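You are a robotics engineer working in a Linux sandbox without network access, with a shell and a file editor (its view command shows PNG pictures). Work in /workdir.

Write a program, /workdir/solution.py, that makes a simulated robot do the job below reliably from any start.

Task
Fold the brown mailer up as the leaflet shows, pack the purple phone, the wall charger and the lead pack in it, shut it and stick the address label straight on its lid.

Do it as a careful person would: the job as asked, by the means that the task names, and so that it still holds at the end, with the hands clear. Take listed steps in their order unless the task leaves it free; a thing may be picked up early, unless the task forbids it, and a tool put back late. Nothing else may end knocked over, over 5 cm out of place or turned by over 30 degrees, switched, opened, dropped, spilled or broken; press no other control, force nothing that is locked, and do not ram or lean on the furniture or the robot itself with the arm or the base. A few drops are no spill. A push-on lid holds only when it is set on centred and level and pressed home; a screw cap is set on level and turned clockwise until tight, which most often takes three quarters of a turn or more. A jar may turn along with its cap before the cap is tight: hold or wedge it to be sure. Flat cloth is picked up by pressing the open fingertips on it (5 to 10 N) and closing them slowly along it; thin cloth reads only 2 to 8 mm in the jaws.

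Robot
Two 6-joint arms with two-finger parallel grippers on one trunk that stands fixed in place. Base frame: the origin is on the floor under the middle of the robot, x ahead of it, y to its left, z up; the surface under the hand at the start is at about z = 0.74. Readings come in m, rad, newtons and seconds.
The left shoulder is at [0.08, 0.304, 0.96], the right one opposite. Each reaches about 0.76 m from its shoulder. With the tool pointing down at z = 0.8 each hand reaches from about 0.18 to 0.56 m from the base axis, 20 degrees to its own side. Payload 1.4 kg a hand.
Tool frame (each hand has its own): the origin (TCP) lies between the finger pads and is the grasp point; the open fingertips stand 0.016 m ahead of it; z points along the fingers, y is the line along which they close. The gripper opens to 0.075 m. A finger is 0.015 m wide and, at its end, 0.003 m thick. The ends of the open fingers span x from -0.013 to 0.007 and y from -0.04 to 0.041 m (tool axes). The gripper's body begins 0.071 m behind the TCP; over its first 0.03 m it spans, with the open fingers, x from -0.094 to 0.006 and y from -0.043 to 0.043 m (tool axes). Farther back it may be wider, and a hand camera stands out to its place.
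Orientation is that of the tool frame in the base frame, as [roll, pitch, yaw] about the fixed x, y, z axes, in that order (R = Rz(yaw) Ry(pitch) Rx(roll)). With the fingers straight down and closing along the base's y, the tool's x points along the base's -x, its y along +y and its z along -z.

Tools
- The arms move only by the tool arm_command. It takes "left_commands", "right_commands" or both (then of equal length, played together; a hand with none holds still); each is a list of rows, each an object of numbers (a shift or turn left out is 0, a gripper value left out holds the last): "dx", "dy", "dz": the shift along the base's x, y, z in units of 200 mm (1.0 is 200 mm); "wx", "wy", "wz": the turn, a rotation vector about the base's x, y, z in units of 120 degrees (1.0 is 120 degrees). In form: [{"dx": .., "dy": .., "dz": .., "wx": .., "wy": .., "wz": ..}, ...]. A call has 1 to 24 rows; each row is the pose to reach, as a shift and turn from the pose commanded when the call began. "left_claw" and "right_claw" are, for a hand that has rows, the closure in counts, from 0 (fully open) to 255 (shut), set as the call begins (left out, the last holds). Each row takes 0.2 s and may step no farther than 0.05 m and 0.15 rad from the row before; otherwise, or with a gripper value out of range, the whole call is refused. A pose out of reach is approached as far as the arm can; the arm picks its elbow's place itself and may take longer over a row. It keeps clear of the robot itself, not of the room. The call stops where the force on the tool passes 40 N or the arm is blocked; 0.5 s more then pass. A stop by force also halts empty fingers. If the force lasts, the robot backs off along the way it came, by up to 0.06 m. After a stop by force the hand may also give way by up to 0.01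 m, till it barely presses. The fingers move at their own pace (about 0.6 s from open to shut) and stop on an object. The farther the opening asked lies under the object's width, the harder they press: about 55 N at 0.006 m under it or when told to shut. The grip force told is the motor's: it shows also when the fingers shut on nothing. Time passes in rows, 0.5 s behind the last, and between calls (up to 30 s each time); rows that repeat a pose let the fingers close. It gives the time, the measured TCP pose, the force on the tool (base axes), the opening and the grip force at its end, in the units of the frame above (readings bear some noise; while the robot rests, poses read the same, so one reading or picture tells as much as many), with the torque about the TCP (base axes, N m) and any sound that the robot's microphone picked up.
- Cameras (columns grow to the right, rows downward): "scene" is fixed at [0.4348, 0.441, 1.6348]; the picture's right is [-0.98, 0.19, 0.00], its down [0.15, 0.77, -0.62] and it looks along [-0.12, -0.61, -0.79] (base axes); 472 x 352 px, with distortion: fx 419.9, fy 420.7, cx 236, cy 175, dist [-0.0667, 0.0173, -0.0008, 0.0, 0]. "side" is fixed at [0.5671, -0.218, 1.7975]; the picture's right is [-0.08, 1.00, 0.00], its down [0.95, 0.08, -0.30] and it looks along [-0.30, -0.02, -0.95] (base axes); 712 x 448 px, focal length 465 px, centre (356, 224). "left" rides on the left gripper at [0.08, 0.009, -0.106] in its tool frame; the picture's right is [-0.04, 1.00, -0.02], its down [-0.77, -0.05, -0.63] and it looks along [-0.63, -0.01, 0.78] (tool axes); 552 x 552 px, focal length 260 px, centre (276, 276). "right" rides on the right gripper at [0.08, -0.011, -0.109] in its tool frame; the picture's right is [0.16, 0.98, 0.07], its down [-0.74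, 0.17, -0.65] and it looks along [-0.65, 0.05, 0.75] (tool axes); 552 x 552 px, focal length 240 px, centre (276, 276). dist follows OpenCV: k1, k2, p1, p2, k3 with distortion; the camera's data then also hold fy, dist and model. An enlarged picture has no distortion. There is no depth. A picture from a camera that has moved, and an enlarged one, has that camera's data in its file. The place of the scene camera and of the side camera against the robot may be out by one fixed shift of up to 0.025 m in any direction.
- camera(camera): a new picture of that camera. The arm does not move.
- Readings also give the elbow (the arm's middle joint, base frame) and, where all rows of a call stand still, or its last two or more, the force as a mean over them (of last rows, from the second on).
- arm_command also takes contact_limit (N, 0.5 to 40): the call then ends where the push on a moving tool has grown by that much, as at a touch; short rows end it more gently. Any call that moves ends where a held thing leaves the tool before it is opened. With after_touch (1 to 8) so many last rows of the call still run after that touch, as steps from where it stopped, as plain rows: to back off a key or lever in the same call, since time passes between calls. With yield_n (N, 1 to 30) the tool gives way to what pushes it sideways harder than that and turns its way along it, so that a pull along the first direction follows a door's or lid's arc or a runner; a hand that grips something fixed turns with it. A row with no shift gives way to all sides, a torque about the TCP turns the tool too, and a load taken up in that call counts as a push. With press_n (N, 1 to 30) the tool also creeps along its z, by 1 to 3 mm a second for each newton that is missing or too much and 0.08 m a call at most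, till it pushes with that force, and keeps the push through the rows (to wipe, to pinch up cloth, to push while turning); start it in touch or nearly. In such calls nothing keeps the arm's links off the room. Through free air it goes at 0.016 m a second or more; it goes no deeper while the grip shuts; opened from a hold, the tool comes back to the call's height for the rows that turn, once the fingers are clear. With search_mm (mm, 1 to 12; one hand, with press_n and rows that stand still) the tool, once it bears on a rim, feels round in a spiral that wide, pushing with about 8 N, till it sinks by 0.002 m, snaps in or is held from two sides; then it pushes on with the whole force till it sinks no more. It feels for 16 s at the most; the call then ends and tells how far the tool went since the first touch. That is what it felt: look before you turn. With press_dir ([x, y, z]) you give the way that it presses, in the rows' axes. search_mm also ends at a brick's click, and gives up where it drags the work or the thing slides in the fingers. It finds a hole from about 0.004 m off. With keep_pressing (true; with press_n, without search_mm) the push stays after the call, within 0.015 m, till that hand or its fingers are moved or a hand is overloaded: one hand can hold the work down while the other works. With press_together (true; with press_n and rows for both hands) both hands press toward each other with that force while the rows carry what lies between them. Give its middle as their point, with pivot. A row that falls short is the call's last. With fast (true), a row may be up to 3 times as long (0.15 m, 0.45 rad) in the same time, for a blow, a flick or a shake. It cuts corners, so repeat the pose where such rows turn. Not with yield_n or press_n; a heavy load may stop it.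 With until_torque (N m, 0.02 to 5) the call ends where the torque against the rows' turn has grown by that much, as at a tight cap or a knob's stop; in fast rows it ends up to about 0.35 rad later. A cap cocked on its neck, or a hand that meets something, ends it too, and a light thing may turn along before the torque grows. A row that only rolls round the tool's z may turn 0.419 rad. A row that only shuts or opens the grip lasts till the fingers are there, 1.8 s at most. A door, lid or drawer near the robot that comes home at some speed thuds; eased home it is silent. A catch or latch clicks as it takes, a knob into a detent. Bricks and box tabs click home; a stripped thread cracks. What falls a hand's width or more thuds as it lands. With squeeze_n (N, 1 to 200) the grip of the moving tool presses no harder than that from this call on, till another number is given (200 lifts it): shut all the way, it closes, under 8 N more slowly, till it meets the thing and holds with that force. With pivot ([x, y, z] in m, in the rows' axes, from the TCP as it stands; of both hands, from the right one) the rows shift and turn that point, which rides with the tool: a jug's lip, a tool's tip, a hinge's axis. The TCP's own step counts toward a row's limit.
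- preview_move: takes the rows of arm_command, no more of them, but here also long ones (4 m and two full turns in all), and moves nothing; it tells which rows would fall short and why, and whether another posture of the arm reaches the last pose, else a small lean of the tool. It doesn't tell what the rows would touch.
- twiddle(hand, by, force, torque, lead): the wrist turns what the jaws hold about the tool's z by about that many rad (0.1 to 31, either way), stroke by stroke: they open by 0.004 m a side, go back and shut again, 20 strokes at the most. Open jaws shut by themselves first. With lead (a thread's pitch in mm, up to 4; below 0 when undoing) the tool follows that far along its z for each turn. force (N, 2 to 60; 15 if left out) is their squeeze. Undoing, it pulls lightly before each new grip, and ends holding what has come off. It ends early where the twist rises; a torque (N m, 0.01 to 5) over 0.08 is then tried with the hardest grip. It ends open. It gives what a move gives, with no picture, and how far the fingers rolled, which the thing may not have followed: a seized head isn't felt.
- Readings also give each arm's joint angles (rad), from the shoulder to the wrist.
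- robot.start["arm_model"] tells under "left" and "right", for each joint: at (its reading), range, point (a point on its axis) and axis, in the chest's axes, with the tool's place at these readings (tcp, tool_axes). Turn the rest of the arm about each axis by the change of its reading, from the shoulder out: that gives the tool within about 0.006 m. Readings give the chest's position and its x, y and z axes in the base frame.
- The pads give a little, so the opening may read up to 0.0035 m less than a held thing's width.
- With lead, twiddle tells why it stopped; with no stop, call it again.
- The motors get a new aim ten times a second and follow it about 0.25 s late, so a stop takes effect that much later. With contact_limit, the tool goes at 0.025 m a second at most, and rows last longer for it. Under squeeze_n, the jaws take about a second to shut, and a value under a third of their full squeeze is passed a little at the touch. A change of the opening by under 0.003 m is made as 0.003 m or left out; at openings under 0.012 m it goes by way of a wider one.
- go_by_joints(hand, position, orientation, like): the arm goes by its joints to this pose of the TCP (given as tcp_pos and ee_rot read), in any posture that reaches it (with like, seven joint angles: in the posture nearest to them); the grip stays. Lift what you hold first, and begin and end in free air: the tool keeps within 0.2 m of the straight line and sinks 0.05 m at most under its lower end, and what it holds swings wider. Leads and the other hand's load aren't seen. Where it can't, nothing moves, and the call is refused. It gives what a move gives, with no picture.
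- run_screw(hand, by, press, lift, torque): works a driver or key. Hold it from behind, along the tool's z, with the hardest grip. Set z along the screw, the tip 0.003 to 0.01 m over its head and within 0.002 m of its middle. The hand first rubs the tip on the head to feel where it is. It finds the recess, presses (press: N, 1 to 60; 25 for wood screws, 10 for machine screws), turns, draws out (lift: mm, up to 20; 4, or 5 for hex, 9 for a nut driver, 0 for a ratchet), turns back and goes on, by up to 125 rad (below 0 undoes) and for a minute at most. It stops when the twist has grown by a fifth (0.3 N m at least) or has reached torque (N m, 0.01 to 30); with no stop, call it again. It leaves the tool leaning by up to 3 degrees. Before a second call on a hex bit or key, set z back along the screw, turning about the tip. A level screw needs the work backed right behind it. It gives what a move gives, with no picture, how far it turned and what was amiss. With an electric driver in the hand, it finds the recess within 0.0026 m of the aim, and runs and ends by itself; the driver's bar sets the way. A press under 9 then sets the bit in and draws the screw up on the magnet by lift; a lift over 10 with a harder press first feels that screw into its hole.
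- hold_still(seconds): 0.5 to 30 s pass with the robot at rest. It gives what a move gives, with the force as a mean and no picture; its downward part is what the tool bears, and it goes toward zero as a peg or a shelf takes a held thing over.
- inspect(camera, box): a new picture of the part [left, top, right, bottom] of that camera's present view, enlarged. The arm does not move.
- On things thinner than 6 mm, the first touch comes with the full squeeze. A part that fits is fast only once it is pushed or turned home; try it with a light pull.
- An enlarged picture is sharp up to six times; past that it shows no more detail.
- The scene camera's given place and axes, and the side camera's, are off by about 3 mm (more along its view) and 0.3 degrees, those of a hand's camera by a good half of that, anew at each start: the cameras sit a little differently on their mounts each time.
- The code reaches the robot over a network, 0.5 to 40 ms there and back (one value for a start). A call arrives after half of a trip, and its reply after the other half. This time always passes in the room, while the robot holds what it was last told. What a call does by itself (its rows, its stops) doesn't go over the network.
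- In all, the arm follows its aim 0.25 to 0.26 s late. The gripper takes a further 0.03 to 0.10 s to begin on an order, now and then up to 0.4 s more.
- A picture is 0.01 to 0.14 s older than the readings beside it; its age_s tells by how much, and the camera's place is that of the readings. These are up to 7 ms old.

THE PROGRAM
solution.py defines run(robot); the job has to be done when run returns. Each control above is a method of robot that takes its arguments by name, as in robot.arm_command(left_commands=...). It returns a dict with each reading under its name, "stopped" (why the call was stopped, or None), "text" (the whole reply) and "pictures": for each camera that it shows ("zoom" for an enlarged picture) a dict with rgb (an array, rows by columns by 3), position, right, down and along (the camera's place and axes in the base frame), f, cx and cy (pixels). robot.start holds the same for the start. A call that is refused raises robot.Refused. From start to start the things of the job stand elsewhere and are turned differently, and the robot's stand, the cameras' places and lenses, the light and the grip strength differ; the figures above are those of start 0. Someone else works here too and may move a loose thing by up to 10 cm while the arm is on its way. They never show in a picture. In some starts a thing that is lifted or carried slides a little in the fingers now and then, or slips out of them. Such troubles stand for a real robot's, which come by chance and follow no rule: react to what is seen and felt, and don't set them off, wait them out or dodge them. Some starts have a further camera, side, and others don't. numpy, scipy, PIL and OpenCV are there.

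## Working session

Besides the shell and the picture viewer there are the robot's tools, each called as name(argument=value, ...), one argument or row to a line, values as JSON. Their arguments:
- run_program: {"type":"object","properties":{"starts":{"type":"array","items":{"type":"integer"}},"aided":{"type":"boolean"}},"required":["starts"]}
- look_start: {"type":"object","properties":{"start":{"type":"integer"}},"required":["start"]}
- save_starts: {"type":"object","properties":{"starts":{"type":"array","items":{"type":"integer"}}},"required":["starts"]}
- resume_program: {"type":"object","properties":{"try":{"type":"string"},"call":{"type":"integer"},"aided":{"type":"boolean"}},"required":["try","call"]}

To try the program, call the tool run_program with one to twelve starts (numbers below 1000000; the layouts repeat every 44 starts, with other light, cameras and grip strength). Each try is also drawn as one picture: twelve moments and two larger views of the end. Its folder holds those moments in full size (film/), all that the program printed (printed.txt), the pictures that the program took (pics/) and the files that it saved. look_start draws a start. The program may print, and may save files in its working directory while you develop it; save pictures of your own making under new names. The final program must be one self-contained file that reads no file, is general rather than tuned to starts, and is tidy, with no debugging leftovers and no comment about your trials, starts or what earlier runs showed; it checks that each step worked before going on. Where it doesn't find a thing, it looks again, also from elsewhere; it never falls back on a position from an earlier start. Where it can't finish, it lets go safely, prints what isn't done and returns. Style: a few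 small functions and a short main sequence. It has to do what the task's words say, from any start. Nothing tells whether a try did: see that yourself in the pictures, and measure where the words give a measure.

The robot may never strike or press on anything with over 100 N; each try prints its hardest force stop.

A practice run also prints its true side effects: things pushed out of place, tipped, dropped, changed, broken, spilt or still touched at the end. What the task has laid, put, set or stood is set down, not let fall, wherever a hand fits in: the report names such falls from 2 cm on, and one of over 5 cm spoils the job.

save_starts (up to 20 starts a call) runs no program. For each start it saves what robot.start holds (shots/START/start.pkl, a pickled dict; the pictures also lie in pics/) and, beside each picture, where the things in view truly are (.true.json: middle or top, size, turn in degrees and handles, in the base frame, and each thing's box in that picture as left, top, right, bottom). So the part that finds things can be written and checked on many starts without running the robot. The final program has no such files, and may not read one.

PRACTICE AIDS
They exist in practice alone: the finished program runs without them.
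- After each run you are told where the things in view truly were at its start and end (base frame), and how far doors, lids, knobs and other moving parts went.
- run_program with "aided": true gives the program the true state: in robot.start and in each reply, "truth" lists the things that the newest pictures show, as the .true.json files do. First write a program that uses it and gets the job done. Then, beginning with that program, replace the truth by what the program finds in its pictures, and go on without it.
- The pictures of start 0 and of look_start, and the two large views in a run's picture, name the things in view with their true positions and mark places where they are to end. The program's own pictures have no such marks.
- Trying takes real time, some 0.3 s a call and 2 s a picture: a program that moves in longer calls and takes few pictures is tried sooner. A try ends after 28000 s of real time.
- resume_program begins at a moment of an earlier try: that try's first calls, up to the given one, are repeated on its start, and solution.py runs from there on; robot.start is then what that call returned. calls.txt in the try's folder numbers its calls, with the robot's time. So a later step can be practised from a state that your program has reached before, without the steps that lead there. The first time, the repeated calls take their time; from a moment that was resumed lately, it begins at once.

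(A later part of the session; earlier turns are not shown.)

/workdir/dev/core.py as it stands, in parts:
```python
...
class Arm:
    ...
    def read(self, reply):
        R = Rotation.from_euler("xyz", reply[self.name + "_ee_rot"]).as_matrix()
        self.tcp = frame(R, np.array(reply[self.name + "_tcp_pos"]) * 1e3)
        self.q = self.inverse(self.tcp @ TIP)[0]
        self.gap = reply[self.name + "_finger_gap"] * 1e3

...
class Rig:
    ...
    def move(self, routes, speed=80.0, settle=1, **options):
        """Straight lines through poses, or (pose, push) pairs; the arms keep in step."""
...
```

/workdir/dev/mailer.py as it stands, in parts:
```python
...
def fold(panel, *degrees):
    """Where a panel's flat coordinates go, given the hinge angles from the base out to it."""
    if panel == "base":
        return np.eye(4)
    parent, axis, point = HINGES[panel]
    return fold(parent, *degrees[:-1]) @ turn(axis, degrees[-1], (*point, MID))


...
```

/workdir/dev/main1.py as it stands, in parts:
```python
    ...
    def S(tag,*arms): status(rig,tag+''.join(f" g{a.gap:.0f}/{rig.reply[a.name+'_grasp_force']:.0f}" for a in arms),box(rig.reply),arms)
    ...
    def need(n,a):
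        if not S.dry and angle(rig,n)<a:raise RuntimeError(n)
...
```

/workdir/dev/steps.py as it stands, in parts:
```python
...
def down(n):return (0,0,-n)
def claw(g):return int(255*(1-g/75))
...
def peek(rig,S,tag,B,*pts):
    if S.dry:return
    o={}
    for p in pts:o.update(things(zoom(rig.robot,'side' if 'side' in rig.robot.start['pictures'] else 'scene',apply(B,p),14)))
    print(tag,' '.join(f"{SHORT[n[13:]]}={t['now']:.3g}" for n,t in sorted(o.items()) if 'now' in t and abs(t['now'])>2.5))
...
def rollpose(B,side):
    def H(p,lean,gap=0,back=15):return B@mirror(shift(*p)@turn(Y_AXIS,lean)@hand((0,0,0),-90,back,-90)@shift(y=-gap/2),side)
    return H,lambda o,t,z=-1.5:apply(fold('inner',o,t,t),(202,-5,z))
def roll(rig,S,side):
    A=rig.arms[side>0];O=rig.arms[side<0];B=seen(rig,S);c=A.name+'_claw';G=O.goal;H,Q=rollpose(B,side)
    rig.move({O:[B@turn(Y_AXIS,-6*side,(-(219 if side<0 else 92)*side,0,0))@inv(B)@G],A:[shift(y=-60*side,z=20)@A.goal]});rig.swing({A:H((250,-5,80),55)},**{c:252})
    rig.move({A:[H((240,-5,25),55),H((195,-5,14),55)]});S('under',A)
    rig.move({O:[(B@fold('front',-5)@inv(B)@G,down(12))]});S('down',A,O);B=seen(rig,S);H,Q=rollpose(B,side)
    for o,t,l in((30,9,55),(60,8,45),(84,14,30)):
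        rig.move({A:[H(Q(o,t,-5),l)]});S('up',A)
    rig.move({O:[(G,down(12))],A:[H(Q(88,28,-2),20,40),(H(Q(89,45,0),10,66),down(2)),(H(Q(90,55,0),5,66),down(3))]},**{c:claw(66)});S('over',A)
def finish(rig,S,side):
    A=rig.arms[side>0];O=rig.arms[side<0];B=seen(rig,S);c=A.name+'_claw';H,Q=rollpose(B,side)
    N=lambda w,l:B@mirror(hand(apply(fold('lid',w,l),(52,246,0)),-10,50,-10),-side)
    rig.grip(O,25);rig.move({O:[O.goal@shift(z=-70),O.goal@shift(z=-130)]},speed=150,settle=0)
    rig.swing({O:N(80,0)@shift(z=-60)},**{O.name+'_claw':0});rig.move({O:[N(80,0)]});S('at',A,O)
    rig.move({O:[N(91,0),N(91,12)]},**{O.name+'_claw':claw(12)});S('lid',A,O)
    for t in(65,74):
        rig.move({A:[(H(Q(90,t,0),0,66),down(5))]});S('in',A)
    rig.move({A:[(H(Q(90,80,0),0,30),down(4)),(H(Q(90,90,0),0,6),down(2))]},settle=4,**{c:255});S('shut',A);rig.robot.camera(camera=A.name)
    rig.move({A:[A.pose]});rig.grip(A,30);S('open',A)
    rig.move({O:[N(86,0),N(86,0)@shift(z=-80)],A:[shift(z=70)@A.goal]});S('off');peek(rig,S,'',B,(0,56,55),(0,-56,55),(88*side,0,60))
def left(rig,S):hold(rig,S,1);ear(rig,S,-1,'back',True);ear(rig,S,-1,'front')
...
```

```bash
cd /workdir && ./last
```

```text
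## /workdir/runs/046_start4
resumed 044_start4 43 0.18
#44 up g1/58: [397, -24, 744] -88 t1 B=87.8 lbe=-18.9 lfe=-4.6 lw=-10.6 L=3.9 rfe=-4.6 |l [-116.6 68. 36.4] f[-0.7 -1.2 0.7]
#48 hold g2/57: [395, -23, 745] -88 t1 F=87.1 lbe=-18.8 lw=-10.4 rbe=-6.7 rfe=-4.6 |r [63.3 -58.5 40.2] f[0.4 -0.1 -10.5]
#50 ear g2/58: [396, -17, 744] -85 t1 B=69.3 F=84.8 lbe=122 lfe=-4.6 lw=-14.5 L=13.6 rfe=-4.6 |l [-71. 42.8 43.8] f[0.3 0.6 -7.2]
#53 off: [398, -18, 743] -87 F=83.8 lbe=69.1 lfe=-4.6 lw=-14.5 L=13.6 rbe=-6.7 rfe=-4.6
#56 pinch g1/58: [399, -20, 743] -88 F=85 lbe=69.1 lfe=9.1 rbe=-6.7 rfe=-4.6 |l [-118.8 -54.4 41.2] f[0.4 0.1 -0.4]
#58 ear g1/59: [397, -18, 744] -87 B=77.9 F=85.3 lbe=69.1 lfe=140 rbe=-6.7 rfe=-4.6 |l [-57.3 -34.1 40.2] f[-2.2 -1.8 3.1]
#61 off: [396, -18, 743] -87 F=84 lbe=69.1 lfe=79.8 lw=-14.5 rbe=-6.7 rfe=-4.6
#64 under g0/44: [402, -25, 761] -88 t8 F=80.1 lfe=79.8 rbe=-6 rfe=-4.6 ro=3.4 |l [-201.9 -15.5 -2.8] f[-0.4 0.6 0.6]
#65 down g0/44 g2/58: [387, -33, 743] -89 F=84.8 lbe=69.1 lfe=79.7 li=3.6 lo=8 lt=4 rbe=-5.9 rfe=-4.6 |l [-210. -2. 14.1] f[-1. -0.4 1. ] |r [61.7 -59.1 41.5] f[-7.4 3.5 -19.8]
#66 up g0/44: [387, -33, 744] -89 t1 F=85.4 lbe=69.1 lfe=79.7 li=8.9 lw=-14.5 lo=26.9 lt=9.5 rfe=-4.6 |l [-184.7 -5.7 59.1] f[-0.4 -0.6 1. ]
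#67 up g0/44: [387, -32, 743] -89 F=84.7 lbe=77.3 lfe=84.7 li=6.8 lw=-14.5 lo=59 lt=7.4 rfe=-4.6 |l [-140.5 -2.9 99.7] f[0.2 -0.1 -0.1]
#68 up g0/44: [388, -32, 743] -89 F=84.7 lbe=89.3 lfe=89.4 li=5.9 lw=-14.5 lo=89.4 lt=6.3 rfe=-4.6 |l [-84.1 -4. 111.6] f[-0.2 -0.1 -0.3]
#69 over g67/0: [388, -32, 743] -89 F=89.5 lbe=78.5 lfe=87.8 li=9.6 lw=-14.5 lo=62 lt=15.4 rfe=-4.6 |l [-87.4 -7.1 46.2] f[1.2 -0.3 -2.3]
#73 at g66/0 g74/0: [385, -70, 743] -89 F=84.8 lbe=72.5 lfe=83 li=3.8 lw=-14.5 lo=50 lt=8.1 L=13.8 |l [-124.7 -6.7 41.1] f[0.8 -0.4 0.2] |r [12.5 92.9 190.1] f[0.7 -0. 0.7]
#74 lid g66/0 g12/0: [366, -60, 743] -103 F=83.9 lbe=78.2 lfe=83.9 li=4.3 lw=-14.5 lo=57.1 lt=8.9 L=18.6 |l [-112.8 -17.2 40.8] f[0.7 -0.1 0.4] |r [11.9 58.1 189.4] f[0.2 -0.5 -0.1]
#75 in g66/0: [364, -70, 743] -103 F=84 lbe=73.5 lfe=82.4 li=6.2 lw=-14.5 lo=50.1 lt=11.2 L=22.2 |l [-126.2 -15.2 33. ] f[-0.6 -0. -2.6]
#76 in g66/2: [365, -71, 744] -103 F=84.7 lbe=69.1 lfe=79 li=15.6 lw=-14.5 lo=36.2 lt=22.2 L=19.1 |l [-128.7 -16.5 23.6] f[-1.1 -0.4 -2.5]
#77 shut g3/58: [392, -76, 743] -94 F=67.8 lbe=85.7 lfe=81 li=-6.8 lw=-20.6 lo=70.5 lt=22.2 L=18.5 T=4.6 |l [-110. -17.4 46.6] f[-0.8 2.9 -13.6] the left forearm leant on something, up to 5 N
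#80 open g30/0: [386, -99, 743] -96 F=68.5 lbe=81.1 lfe=79.7 lw=-15.7 lo=51.2 lt=20.5 L=17.7 |l [-128.9 -15.6 49.6] f[-0.2 -0.4 -0.1]
#81 off: [383, -100, 743] -95 F=68.6 lbe=70.1 lfe=79.7 lw=-15.7 lo=41.6 lt=23.2 L=15.3
 F=68.6 lbe=70.1 lfe=79.7 lw=-15.7 lo=41.6 lt=23.2 L=15.3
#88 hold g1/58: [388, -101, 743] -95 B=73.8 F=85.1 lbe=69.1 lfe=80 lo=37.4 lt=23.2 L=15.2 |l [-57.4 -61.3 45. ] f[0.2 -0.4 -11.7]
#89 moved g1/58: [387, 53, 743] -91 B=73.8 F=85.3 lbe=69 lfe=80.2 lw=-15.7 lo=37.2 lt=23.2 L=15.2 |l [-57.1 -59.2 46.3] f[2.1 0.4 -13.6]
#92 pinch g1/58: [387, 53, 743] -91 F=85.4 lbe=77.1 lfe=79.8 lo=29.9 lt=23.1 rw=-5.7 |r [111.6 59.9 41.3] f[-0.3 -0.1 -0.5]
#94 ear g2/58: [388, 48, 744] -95 t1 B=69.6 F=83.6 lfe=79.8 lo=30.7 lt=23.1 L=4.9 rbe=121 rw=111 |r [74. 50.7 46.4] f[-1.2 -1. -5.2]
#97 off: [392, 50, 743] -93 F=82.9 lbe=69 lfe=79.8 lo=30.8 lt=23.1 L=13.7 rbe=68.9 rfe=-4.4 rw=62.7
#100 pinch g1/58: [393, 52, 743] -92 F=84.3 lbe=69 lfe=79.8 lo=30.8 lt=23.1 rbe=68.9 rfe=9.1 |r [117.2 -54.4 41.1] f[0.8 -0.1 0.8]
#102 ear g1/58: [392, 50, 743] -92 F=84 lbe=69 lfe=79.8 lo=30.9 lt=23.1 rbe=68.9 rfe=139 rw=62.7 |r [59. -36.1 40.8] f[1.2 -1.6 2.3]
#105 off: [392, 49, 743] -93 B=77.6 F=82.3 lbe=69 lfe=79.8 lo=30.9 lt=23.1 rbe=68.9 rfe=79.5 rw=62.7
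#108 under g0/44: [392, 53, 754] -92 t6 F=81.9 lbe=69 lfe=79.7 lo=30.9 lt=23.1 rfe=79.4 |r [198.3 -8.9 2.4] f[1.3 -0.5 0.2]
#109 down g0/44 g1/58: [389, 55, 743] -92 F=79.1 lbe=69 lfe=79.7 lo=31 lt=23.1 rfe=79.4 ri=5 ro=9.2 rt=5.4 |r [200. -5.6 12.6] f[1.8 -0.7 1. ] |l [-56.1 -65.6 45.3] f[2.3 0.3 -14.4]
#110 up g0/44: [389, 55, 743] -91 F=79.1 lbe=69 lfe=79.7 lo=31 lt=23.1 rfe=79.4 ri=7 ro=29.7 rt=7.7 |r [183.3 -9. 62.7] f[0.3 -0.3 0.2]
#111 up g0/45: [389, 55, 743] -91 F=79.1 lfe=79.7 lo=31 lt=23.1 rbe=77.5 rfe=81.6 ri=6.8 rw=62.7 ro=59.4 rt=7.3 |r [139.8 -6.7 100.6] f[0.5 -0.1 0.2]
#112 up g0/45: [389, 55, 743] -91 F=79.1 lfe=79.7 lo=31 lt=23.1 rbe=89 rfe=89.2 ri=5.3 rw=94.8 ro=88.6 rt=5.9 |r [85.6 -6.3 114.2] f[-0.3 0.3 -0.1]
#113 over g66/1: [389, 55, 743] -91 F=84 lfe=79.7 lo=31 lt=23.1 rbe=78.7 rfe=85.5 ri=8.8 rw=63.6 ro=65.3 rt=9 |r [84.5 -7.6 47.8] f[-1. 0.3 -3.8]
#117 at g66/0 g75/0: [385, 74, 743] -93 F=78.4 lw=-15.6 L=15.2 rbe=76.9 rfe=82.3 ri=3.4 rw=43.3 ro=63.1 rt=3.5 |r [102.4 -3.2 43.8] f[-0.7 0.2 -1.6] |l [-34.7 90.5 188.9] f[-1. -0.2 1.2]
#118 lid g66/0 g13/0: [358, 76, 749] -79 t4 F=78.3 lw=-15.6 L=20.4 rbe=78.9 rfe=83.1 ri=5 rw=21.5 ro=65.8 rt=5.3 T=3.3 |r [104.3 -3.2 37.7] f[-0.6 0.5 -1.7] |l [-20. 74.7 186.2] f[0.4 -1.4 -1. ]
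#119 in g66/1: [351, 73, 749] -73 t3 F=78.3 lw=-15.6 L=24.8 rbe=72.1 rfe=80.6 ri=14 rw=25.7 ro=57.7 rt=14.1 |r [109.4 0.2 32.8] f[-0.3 0.3 -6.1]
#120 in g66/0: [345, 81, 751] -75 t5 F=78.3 lw=-15.6 L=21.7 rbe=68.8 rfe=79.3 ri=16.1 rw=16.4 ro=45 rt=17.2 |r [130.4 -2.8 17.1] f[-1. 1. -6.1]
#121 shut g5/58: [367, 93, 744] -82 F=78.1 lw=-15.6 L=16.6 rbe=81.1 rfe=82.5 ri=-10.4 rw=5 ro=64 rt=34.2 |r [116.3 -8.7 43.7] f[-0.2 3.8 -15.1] the right forearm leant on something, up to 5 N
#124 open g30/0: [371, 98, 743] -83 F=78 lw=-15.6 L=17.5 rbe=77.7 rfe=79.5 ro=53.1 rt=25 |r [123.5 -11. 47.2] f[-0.4 0.2 -1.3]
#125 off: [366, 103, 746] -85 t3 F=78 lw=-15.6 L=15.3 rbe=74.3 rfe=79.4 ro=51.2 rt=27.1
 F=78 lw=-15.6 L=15.3 rbe=74.3 rfe=79.4 ro=51.2 rt=27.1
```

```bash
cd /workdir && python3 - <<'E'
s=open('dev/steps.py').read()
a=s.index("    for o,t,l in((30,9,55)");b=s.index("def finish(")
s=s[:a]+'''    rig.move({A:[H(Q(o,t,-5),l) for o,t,l in((28,9,52),(50,7,35))]});S('up',A)
    rig.move({A:[H(Q(68,6,-2),28,66),H(Q(88,8,-2),25,66)]},speed=120,**{c:claw(66)});S('up',A)
    rig.move({O:[(B@fold('front',4)@inv(B)@G,down(12))],A:[H(Q(90,14,-2),22,66),(H(Q(90,28,-1),15,66),down(1)),(H(Q(90,42,0),8,66),down(2)),(H(Q(90,52,0),4,66),down(3))]});S('over',A)
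'''+s[b:]
s=s.replace("(202,-5,z)","(197,-5,z)")
s=s.replace("S('off');peek(rig,S,'',B,(0,56,55),(0,-56,55),(88*side,0,60))","S('off');peek(rig,S,'',B,(0,56,55),(0,-56,55),(88*side,0,60));S.need(A.name+' inner wall',70)")
open('dev/steps.py','w').write(s)
E
./steps rolll,finl,right,rollr,finr 046_start4:61
```

```text
start 4 t 237.2
```

resume_program(
  try="046_start4",
  call=61,
  aided=true,
)

```text
start 4: the program ran to its end; ended at 190 s after 35 calls; force stops 0; side effects: none; picture: runs/047_start4/film.png
truly, at the start (base frame, m): brown mailer middle [0.408, -0.012, 0.743], turned -110.0 degrees; purple phone middle [0.622, 0.203, 0.75], turned -127.0 degrees; brown mailer inside top [0.412, -0.013, 0.744], turned -110.0 degrees; wall charger middle [0.33, 0.228, 0.75], turned -94.0 degrees; lead pack middle [0.555, 0.292, 0.75], turned -172.0 degrees; address label middle [0.488, -0.35, 0.817], turned -110.0 degrees; blue phone plug middle [0.396, -0.473, 0.746], turned -95.0 degrees; blue usb plug middle [0.391, -0.528, 0.747], turned -95.0 degrees; blue lead middle [0.286, -0.491, 0.744]; black banana plug middle [0.388, -0.586, 0.748], turned -95.0 degrees; black lead middle [0.275, -0.604, 0.744]; black banana plug middle [0.383, -0.642, 0.748], turned -95.0 degrees; label feeder middle [0.526, -0.364, 0.78], turned -110.0 degrees; red banana plug middle [0.378, -0.701, 0.748], turned -95.0 degrees; brown mailer right inner wall middle [0.344, -0.189, 0.743], turned to 0.0 degrees (shut 90.0, open 0.0); brown mailer right wall top middle [0.355, -0.158, 0.743], turned to 0.0 degrees (shut 90.0, open 0.0)
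truly, at the end (base frame, m): brown mailer middle [0.422, 0.068, 0.743], turned -113.0 degrees; purple phone middle [0.622, 0.203, 0.75], turned -127.0 degrees; brown mailer inside top [0.426, 0.066, 0.744], turned -113.0 degrees; wall charger middle [0.331, 0.231, 0.75], turned -91.0 degrees; lead pack middle [0.555, 0.292, 0.75], turned -172.0 degrees; address label middle [0.488, -0.35, 0.817], turned -110.0 degrees; brown mailer right lid wing middle [0.432, -0.041, 0.86], turned to 53.0 degrees (shut 90.0, open 0.0); brown mailer front wall middle [0.36, 0.094, 0.772], turned to 68.6 degrees (shut 90.0, open 0.0); brown mailer right back ear middle [0.421, -0.042, 0.776], turned to 58.0 degrees (shut 90.0, open 0.0); brown mailer right front ear middle [0.316, -0.011, 0.77], turned to -2.7 degrees (shut 90.0, open 0.0); brown mailer left front ear middle [0.417, 0.17, 0.779], turned to 79.6 degrees (shut 90.0, open 0.0); brown mailer right outer wall middle [0.375, -0.045, 0.743], turned to -0.0 degrees (shut 90.0, open 0.0); brown mailer right wall top middle [0.362, -0.076, 0.743], turned to 1.0 degrees (shut 90.0, open 0.0); brown mailer right inner wall middle [0.35, -0.106, 0.744], turned to 1.0 degrees (shut 90.0, open 0.0); brown mailer lid middle [0.486, 0.041, 0.859], turned to 10.9 degrees (shut 90.0, open 0.0); brown mailer left outer wall middle [0.465, 0.172, 0.766], turned to 46.2 degrees (shut 90.0, open 0.0)
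truly, parts that move: brown mailer right inner wall turns from 90 (shut) to 0 (open) degrees: 0 at the start, 0 to 1.2 on the way, 1 at the end; brown mailer right wall top turns from 90 (shut) to 0 (open) degrees: 0 at the start, 0 to 1.2 on the way, 1 at the end; brown mailer left back ear turns from 90 (shut) to 0 (open) degrees: -27.4 at the start, -27.4 to 135.7 on the way, 80 at the end; brown mailer left outer wall turns from 90 (shut) to 0 (open) degrees: 0.8 at the start, -0.4 to 90.4 on the way, 46.2 at the end; brown mailer left wall top turns from 90 (shut) to 0 (open) degrees: 1.2 at the start, 0.6 to 46.8 on the way, 24.9 at the end; brown mailer left inner wall turns from 90 (shut) to 0 (open) degrees: 1.1 at the start, 0.7 to 129.3 on the way, 70.5 at the end; brown mailer left lid wing turns from 90 (shut) to 0 (open) degrees: -13 at the start, -14.5 to -10.4 on the way, -14.5 at the end; brown mailer left front ear turns from 90 (shut) to 0 (open) degrees: -4.6 at the start, -4.6 to 139.9 on the way, 79.6 at the end
```

```bash
cd /workdir && ./last
```

```text
## /workdir/runs/047_start4
resumed 046_start4 61 0.21
#64 under g0/44: [403, -25, 761] -88 t8 F=79.5 lfe=79.8 rbe=-6 rfe=-4.6 ro=3.3 |l [-202.2 -16.7 -2.9] f[-0.6 -0. 0.3]
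#65 down g0/44 g2/58: [387, -32, 743] -89 F=84.5 lbe=69 lfe=79.7 li=3.8 lo=7.8 lt=4.2 rbe=-5.9 rfe=-4.6 |l [-209.6 -2.1 14.3] f[-0.9 -0.8 0.7] |r [62.1 -58.8 41.5] f[-6.6 3.1 -18.9]
#66 up g0/44: [388, -32, 743] -89 F=84.5 lbe=73.6 lfe=82.7 li=6.4 lw=-14.5 lo=49.5 lt=6.9 rfe=-4.6 |l [-156. -3.7 85.9] f[-0.1 -0.3 -0.5]
#67 up g66/0: [388, -32, 743] -89 F=84.5 lbe=89.4 lfe=89.5 li=6.2 lw=-14.5 lo=89.5 lt=6.7 rfe=-4.6 |l [-114.8 -3.4 94.3] f[-0.1 0.1 0.5]
#68 over g66/0: [388, -31, 743] -89 F=91.8 lbe=95 lfe=90.1 li=61.1 lw=-14.5 lo=90.4 lt=42.1 rfe=-4.6 |l [-80.2 -3.3 53.8] f[-0.2 -0.6 -1.7]
#72 at g66/0 g75/0: [388, -31, 743] -88 F=87.9 lbe=93.2 lfe=89.5 li=65.3 lw=-14.5 lo=89.9 lt=40.9 L=13.7 |l [-81.1 -2.6 52.8] f[-0.2 -0.6 -1.3] |r [49.7 88.4 190.5] f[1.1 -0.1 1.1]
#73 lid g66/0 g12/0: [369, -20, 743] -105 F=87.6 lbe=92.8 lfe=89.5 li=65.6 lw=-14.5 lo=89.5 lt=40.3 L=20.2 |l [-70.8 -12.1 50.8] f[0.3 0.2 -1.3] |r [47.1 65.1 189.8] f[0.6 -0.4 0.6]
#74 in g66/0: [372, -18, 743] -108 B=71.6 F=87.5 lbe=91.1 lfe=89.5 li=79.1 lo=89.4 lt=35.4 L=20.7 |l [-72.8 -12.8 43.9] f[-0.4 0.4 -6.5]
#75 in g66/0: [373, -19, 746] -108 t3 B=71.6 F=87.4 lbe=89.7 lfe=89.4 li=89.9 lo=89.2 lt=31.4 L=24.5 T=3.6 |l [-72.1 -7.9 35.8] f[-0.8 -0.4 -7.3] the left forearm leant on something, up to 6 N
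#76 shut g8/37: [392, -39, 745] -98 t2 F=86.8 lbe=89.9 lfe=90.1 li=129 lw=-14.5 lo=90.4 lt=45.1 L=31.8 T=-8.9 |l [-87.5 -17.4 37.1] f[0.2 0.8 -8.3] the left forearm leant on something, up to 8 N
#79 open g29/5: [394, -35, 744] -100 t1 F=86.8 lbe=89.4 lfe=89.5 li=107 lw=-14.5 lo=89.5 lt=23.5 L=28.6 |l [-78.3 -18.6 44.2] f[-0.1 0.6 -2.9] the left forearm leant on something, up to 5 N
#80 off: [390, -38, 743] -101 F=85.9 lbe=73.6 lfe=83.9 li=70.2 lw=-14.5 lo=50 lt=22.6 L=15.4
 F=85.9 lbe=73.6 lfe=83.9 li=70.2 lw=-14.5 lo=50 lt=22.6 L=15.4
#87 hold g1/58: [399, -45, 743] -101 F=90 lbe=85.4 lfe=88.4 li=77.8 lw=-14.5 lo=68.5 lt=26.8 L=15.3 |l [-51.4 -57.8 60. ] f[-0.3 -0. -15.7]
#88 moved g1/57: [388, 49, 743] -93 B=81.6 F=85.1 lbe=80 lfe=83 li=70.6 lw=-14.5 lo=48.7 lt=24.9 L=15.3 |l [-51.9 -60.9 61.4] f[1.7 0.7 -13.3]
#91 pinch g1/58: [388, 49, 743] -93 F=85.2 lfe=83 li=70.5 lo=48.7 lt=24.9 rw=-5.6 |r [110.9 59.9 39.3] f[0.1 -0.2 -0.2]
STOP stopped in row 22 (left hand): the held thing left the tool; the commanded pose is now the
#93 ear g1/58: [425, 53, 743] -117 B=71.3 F=68.5 lfe=79.6 L=3.1 rbe=106 rfe=-2.7 rw=97.8 |r [80.2 46.7 44.7] f[-1.8 -1.7 -1.9]
#96 off: [422, 68, 743] -113 F=68.6 lfe=79.6 lo=46.2 L=10.9 rbe=58 rfe=-2.7 rw=53
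ERR right misses by 62 at [ 33.   8. 138.  14.  75. 136.]
```

```bash
cd /workdir && ls dev && wc -l dev/*.py && cat dev/core.py
```

```text
__pycache__
clear.py
core.py
dry.py
flatfit.py
kin.py
lab.py
layouts.py
mailer.py
main1.py
mont.py
precal.pkl
precal.py
reach.py
shape.py
steps.py
util.py
   33 dev/clear.py
  275 dev/core.py
   50 dev/dry.py
   48 dev/flatfit.py
   38 dev/kin.py
   59 dev/lab.py
   14 dev/layouts.py
   42 dev/mailer.py
   12 dev/main1.py
   12 dev/mont.py
   19 dev/precal.py
   20 dev/reach.py
   32 dev/shape.py
  112 dev/steps.py
   16 dev/util.py
  782 total
import re

import numpy as np
import cv2
from scipy.ndimage import map_coordinates
from scipy.spatial.transform import Rotation

# ---------------------------------------------------------------- geometry (mm, rad)

X_AXIS, Y_AXIS, UP = np.eye(3)
inv = np.linalg.inv
norm = np.linalg.norm
rad = np.radians


def unit(v):
    return np.asarray(v, float) / norm(v)


def rot(v):
    return cv2.Rodrigues(np.asarray(v, float))[0]


def rotvec(R):
    return Rotation.from_matrix(R).as_rotvec()


def frame(R=None, p=(0, 0, 0)):
    M = np.eye(4)
    M[:3, 3] = p
    if R is not None:
        M[:3, :3] = R
    return M


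def shift(x=0.0, y=0.0, z=0.0):
    return frame(None, (x, y, z))


def turn(axis, degrees, about=(0, 0, 0)):
    R = rot(unit(axis) * rad(degrees))
    return frame(R, np.asarray(about) - R @ about)


def apply(M, points):
    return np.asarray(points, float) @ M[:3, :3].T + M[:3, 3]


def between(A, B, t):
    R = rot(rotvec(B[:3, :3] @ A[:3, :3].T) * t) @ A[:3, :3]
    return frame(R, A[:3, 3] + t * (B[:3, 3] - A[:3, 3]))


def offset(A, B):
    """Shift and rotation vector that lead from pose A to pose B."""
    return np.r_[B[:3, 3] - A[:3, 3], rotvec(B[:3, :3] @ A[:3, :3].T)]


# ---------------------------------------------------------------- arms

JOINTS = [0, 1, 3, 4, 5, 6]
TIP = shift(z=16)
STIFFNESS = np.array([80, 80, 80, 10, 10, 10.0])
FRICTION = np.array([7, 4, 6, 9, 10, 10]) * 1e-3
FRICTION_PER_NM = np.array([0, 1.85, 2, 10, 8, 0]) * 1e-3
DROOP = np.array([0, -3, -3, 0, 0, 0]) * 1e-3
FLEX = np.array([0, 1, 1, 5, 1, 0]) * 1e-3
BACKLASH = np.array([4, 1.2, 0.5, 0.9, 1.1, 1.2]) * 1e-3
LINK_MASS = (1.4, 1.0, 0.45, 0.4, 0.7)


class Arm:
    """One arm. Poses are those of the point between the fingertips, in the base frame."""

    def __init__(self, start, name):
        model = start["arm_model"][name]
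        chest = np.array(start["chest position"])
        self.name = name
        self.side = 1 if name == "right" else -1
        self.zero = np.array(model["at"])[JOINTS]
        self.low, self.high = np.array(model["range"])[JOINTS].T
        self.points = (np.array(model["point"])[JOINTS] + chest) * 1e3
        self.axes = np.array([unit(model["axis"][j]) for j in JOINTS])
        axes = Rotation.from_matrix(np.array(model["tool_axes"]).T).as_matrix()
        self.tool = frame(axes, (np.array(model["tcp"]) + chest) * 1e3) @ TIP
        self.offsets = np.zeros(6)
        self.mount = np.eye(4)
        self.trim = np.eye(4)
        self.q = self.zero
        self.read(start)
        self.sent = self.tcp
        self.aim = self.wanted = self.q
        self.way = np.zeros(6)
        self.push = np.zeros(3)

    def chain(self, q):
        """Tip pose by the motors' angles, with each joint's axis and a point on it."""
        R, p, axes, points = np.eye(3), np.zeros(3), [], []
        for axis, point, angle in zip(self.axes, self.points, q - self.zero):
            axes.append(R @ axis)
            points.append(R @ point + p)
            R = R @ rot(axis * angle)
            p = points[-1] - R @ point
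        return frame(R, p) @ self.tool, np.array(axes), np.array(points)

    def jacobian(self, q):
        M, axes, points = self.chain(q)
        return M, np.vstack([np.cross(axes, M[:3, 3] - points).T, axes.T])

    def weight(self, q):
        """Torque of the arm's own weight on each joint."""
        M, axes, p = self.chain(q)
        centres = np.array([*(p[1:4] + p[2:5]) / 2, p[5], apply(M, (-44, 0, -116))])
        mass = np.array(LINK_MASS)[:, None]
        levers = [(mass * (centres - p[j]))[max(j - 1, 0):].sum(0) for j in range(6)]
        return (np.cross(levers, -9.81e-3 * UP) * axes).sum(1)

    def inverse(self, pose):
        """Joint angles for a tip pose, with the elbow up, and by how many mm it is out of reach."""
        wrist = apply(pose, (-44, 0, -182.3)) - (60, -300.1 * self.side, 960)
        heading = np.arctan2(wrist[1], wrist[0])
        axes = rot(-heading * UP) @ pose[:3, :3]
        pitch, swivel = np.arctan2(axes[0, 2], axes[2, 2]) % (2 * np.pi), -np.arcsin(axes[1, 2])
        roll = (rot(pitch * Y_AXIS) @ rot(swivel * X_AXIS)).T @ axes[:, 0]
        out, up = norm(wrist[:2]) - 20 - 74 * np.sin(pitch), wrist[2] - 74 * np.cos(pitch)
        span = min(np.hypot(out, up), 510)
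        elbow = np.arccos((span ** 2 - 264 ** 2 - 252.3 ** 2) / (2 * 264 * 252.3))
        shoulder = np.arctan2(out, up) - np.arctan2(252.3 * np.sin(elbow), 264 + 252.3 * np.cos(elbow))
        elbow += 0.2404
        q = (self.side * heading, shoulder, elbow, pitch - shoulder - elbow,
             np.pi / 2 + self.side * swivel, self.side * np.arctan2(roll[1], roll[0]))
        return np.array(q), np.hypot(out, up) - 510

    def bend(self, q, way):
        """What the links' angles have over the motors'."""
        return self.offsets + FLEX * self.weight(q) - BACKLASH * way

    def forward(self, q, way):
        return self.trim @ self.mount @ self.chain(q + self.bend(q, way))[0]

    def solve(self, goal):
        """Motor angles for a true pose, and about how many mm there are to spare."""
        q, miss = self.inverse(inv(self.trim @ self.mount) @ goal)
        q = q - self.bend(q, 0)
        return q, min(-miss, 200 * np.minimum(q - self.low, self.high - q).min())

    def read(self, reply):
        R = Rotation.from_euler("xyz", reply[self.name + "_ee_rot"]).as_matrix()
        self.tcp = frame(R, np.array(reply[self.name + "_tcp_pos"]) * 1e3)
        self.q = self.inverse(self.tcp @ TIP)[0]
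        self.gap = reply[self.name + "_finger_gap"] * 1e3

    @property
    def slack(self):
        return np.clip((self.aim - self.q) / 0.008, -1, 1)

    @property
    def pose(self):
        return self.forward(self.q, self.slack)

    @property
    def goal(self):
        return self.forward(self.wanted, 0)

    @property
    def force(self):
        """What the fingertips press with (N), by how far the joints fall short."""
        J = self.jacobian(self.q)[1][:3].T * 1e-3
        scale = 1 / (STIFFNESS * (FRICTION + FRICTION_PER_NM * np.abs(self.weight(self.q))))
        return self.push + np.linalg.lstsq(J * scale[:, None], STIFFNESS * (self.wanted - self.q) * scale)[0]

    def command(self, q, push):
        """TCP pose to send so that the soft, sticky joints come to q and press with push (N)."""
        M, J = self.jacobian(q)
        torque = J[:3].T @ push * 1e-3
        self.way = np.clip(self.way + (q - self.wanted) / 0.002 + (torque - J[:3].T @ self.push * 1e-3) / 0.2, -1, 1)
        band = FRICTION + FRICTION_PER_NM * np.abs(self.weight(q) - torque) + BACKLASH
        aim = q + 0.9 * band * self.way + DROOP + torque / STIFFNESS
        self.wanted, self.push = q, push
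        self.aim = np.clip(aim, self.low + 0.005, self.high - 0.005)
        return self.chain(self.aim)[0] @ inv(TIP)


def row(start, pose):
    return dict(zip(("dx", "dy", "dz", "wx", "wy", "wz"),
                    map(float, offset(start, pose) / np.repeat([200, rad(120)], 3))))


class Rig:
    """Both arms, moved along joint paths."""

    def __init__(self, robot):
        self.robot = robot
        self.left, self.right = self.arms = [Arm(robot.start, name) for name in ("left", "right")]
        self.reply = robot.start

    def take(self, reply):
        self.reply = reply
        for arm in self.arms:
            arm.read(reply)

    def play(self, paths, settle=1, **options):
        """paths: for each arm a list of (joint angles, push)."""
        count = max(map(len, paths.values())) + settle
        for arm in paths:
            if not arm.push.any():
                arm.way = np.clip(arm.way + (arm.wanted - arm.q) / 0.002, -1, 1)
        first, stops = 0, 0
        while first < count:
            rows = range(first, min(first + 24, count))
            for arm, path in paths.items():
                poses = [arm.command(*path[min(i, len(path) - 1)]) for i in rows]
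                options[arm.name + "_commands"] = [row(arm.sent, pose) for pose in poses]
                arm.sent = poses[-1]
            self.take(self.robot.arm_command(fast=True, **options))
            first = rows.stop
            if "now the measured one" in self.reply["text"]:
                for arm in paths:
                    arm.sent = arm.tcp
            stop = self.reply["stopped"]
            if stop:
                print("STOP", stop[:90])
                stops += 1
                if stops > 2:
                    raise RuntimeError(stop)
                first = rows.start + int(re.search(r"row (\d+)", stop).group(1)) - 1
            if "out of reach" in self.reply["text"]:
                raise RuntimeError([l for l in self.reply["text"].split("\n") if "out of reach" in l])

    def move(self, routes, speed=80.0, settle=1, **options):
        """Straight lines through poses, or (pose, push) pairs; the arms keep in step."""
        paths = {arm: [(arm.wanted, arm.push)] for arm in routes}
        last = {arm: (arm.goal, arm.push) for arm in routes}
        for i in range(max(map(len, routes.values()))):
            stops = {arm: route[min(i, len(route) - 1)] for arm, route in routes.items()}
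            stops = {arm: s if isinstance(s, tuple) else (s, np.zeros(3)) for arm, s in stops.items()}
            gaps = [offset(last[arm][0], stops[arm][0]) for arm in routes]
            forces = [norm(last[arm][1] - stops[arm][1]) / 3 for arm in routes]
            steps = int(np.ceil(max(1, *forces, *(max(norm(g[:3]) / (0.2 * speed), norm(g[3:]) / 0.15) for g in gaps))))
            for arm, (pose, push) in stops.items():
                for t in np.arange(1, steps + 1) / steps:
                    q = posture(arm, between(last[arm][0], pose, t))
                    paths[arm].append((q, last[arm][1] * (1 - t) + np.asarray(push) * t))
            last = {arm: (pose, np.asarray(push, float)) for arm, (pose, push) in stops.items()}
        self.play({arm: path[1:] for arm, path in paths.items()}, settle, **options)

    def swing(self, goals, settle=2, **options):
        """Through free air, by the joints."""
        ends = {arm: posture(arm, goal) for arm, goal in goals.items()}
        weights = np.array([1.6, 1.6, 1.2, 1, 1, 0.8])
        steps = 4 + int(max(norm((q - arm.wanted) * weights) for arm, q in ends.items()) / 0.17)
        shares = (1 - np.cos(np.pi * np.arange(1, steps + 1) / steps)) / 2
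        self.play({arm: [(arm.wanted + (q - arm.wanted) * t, np.zeros(3)) for t in shares]
                   for arm, q in ends.items()}, settle, **options)

    def grip(self, arm, gap, **options):
        options[arm.name + "_claw"] = int(round(255 * (1 - gap / 75)))
        self.play({arm: [(arm.wanted, arm.push)]}, 2, **options)


def unreachable(arm, q, miss):
    raise RuntimeError(f"{arm.name} misses by {miss:.0f} at {np.degrees(q).round()}")


def posture(arm, goal):
    q, spare = arm.solve(goal)
    if spare < 0:
        unreachable(arm, q, -spare)
    return q


def hand(point, camera, lean=0.0, toward=0.0):
    """Fingers down at point, camera side at the azimuth camera, wrist leaning toward an azimuth."""
    axis = (-np.sin(rad(toward)), np.cos(rad(toward)), 0)
    return shift(*point) @ turn(axis, lean) @ turn(UP, camera) @ turn(X_AXIS, 180)
```

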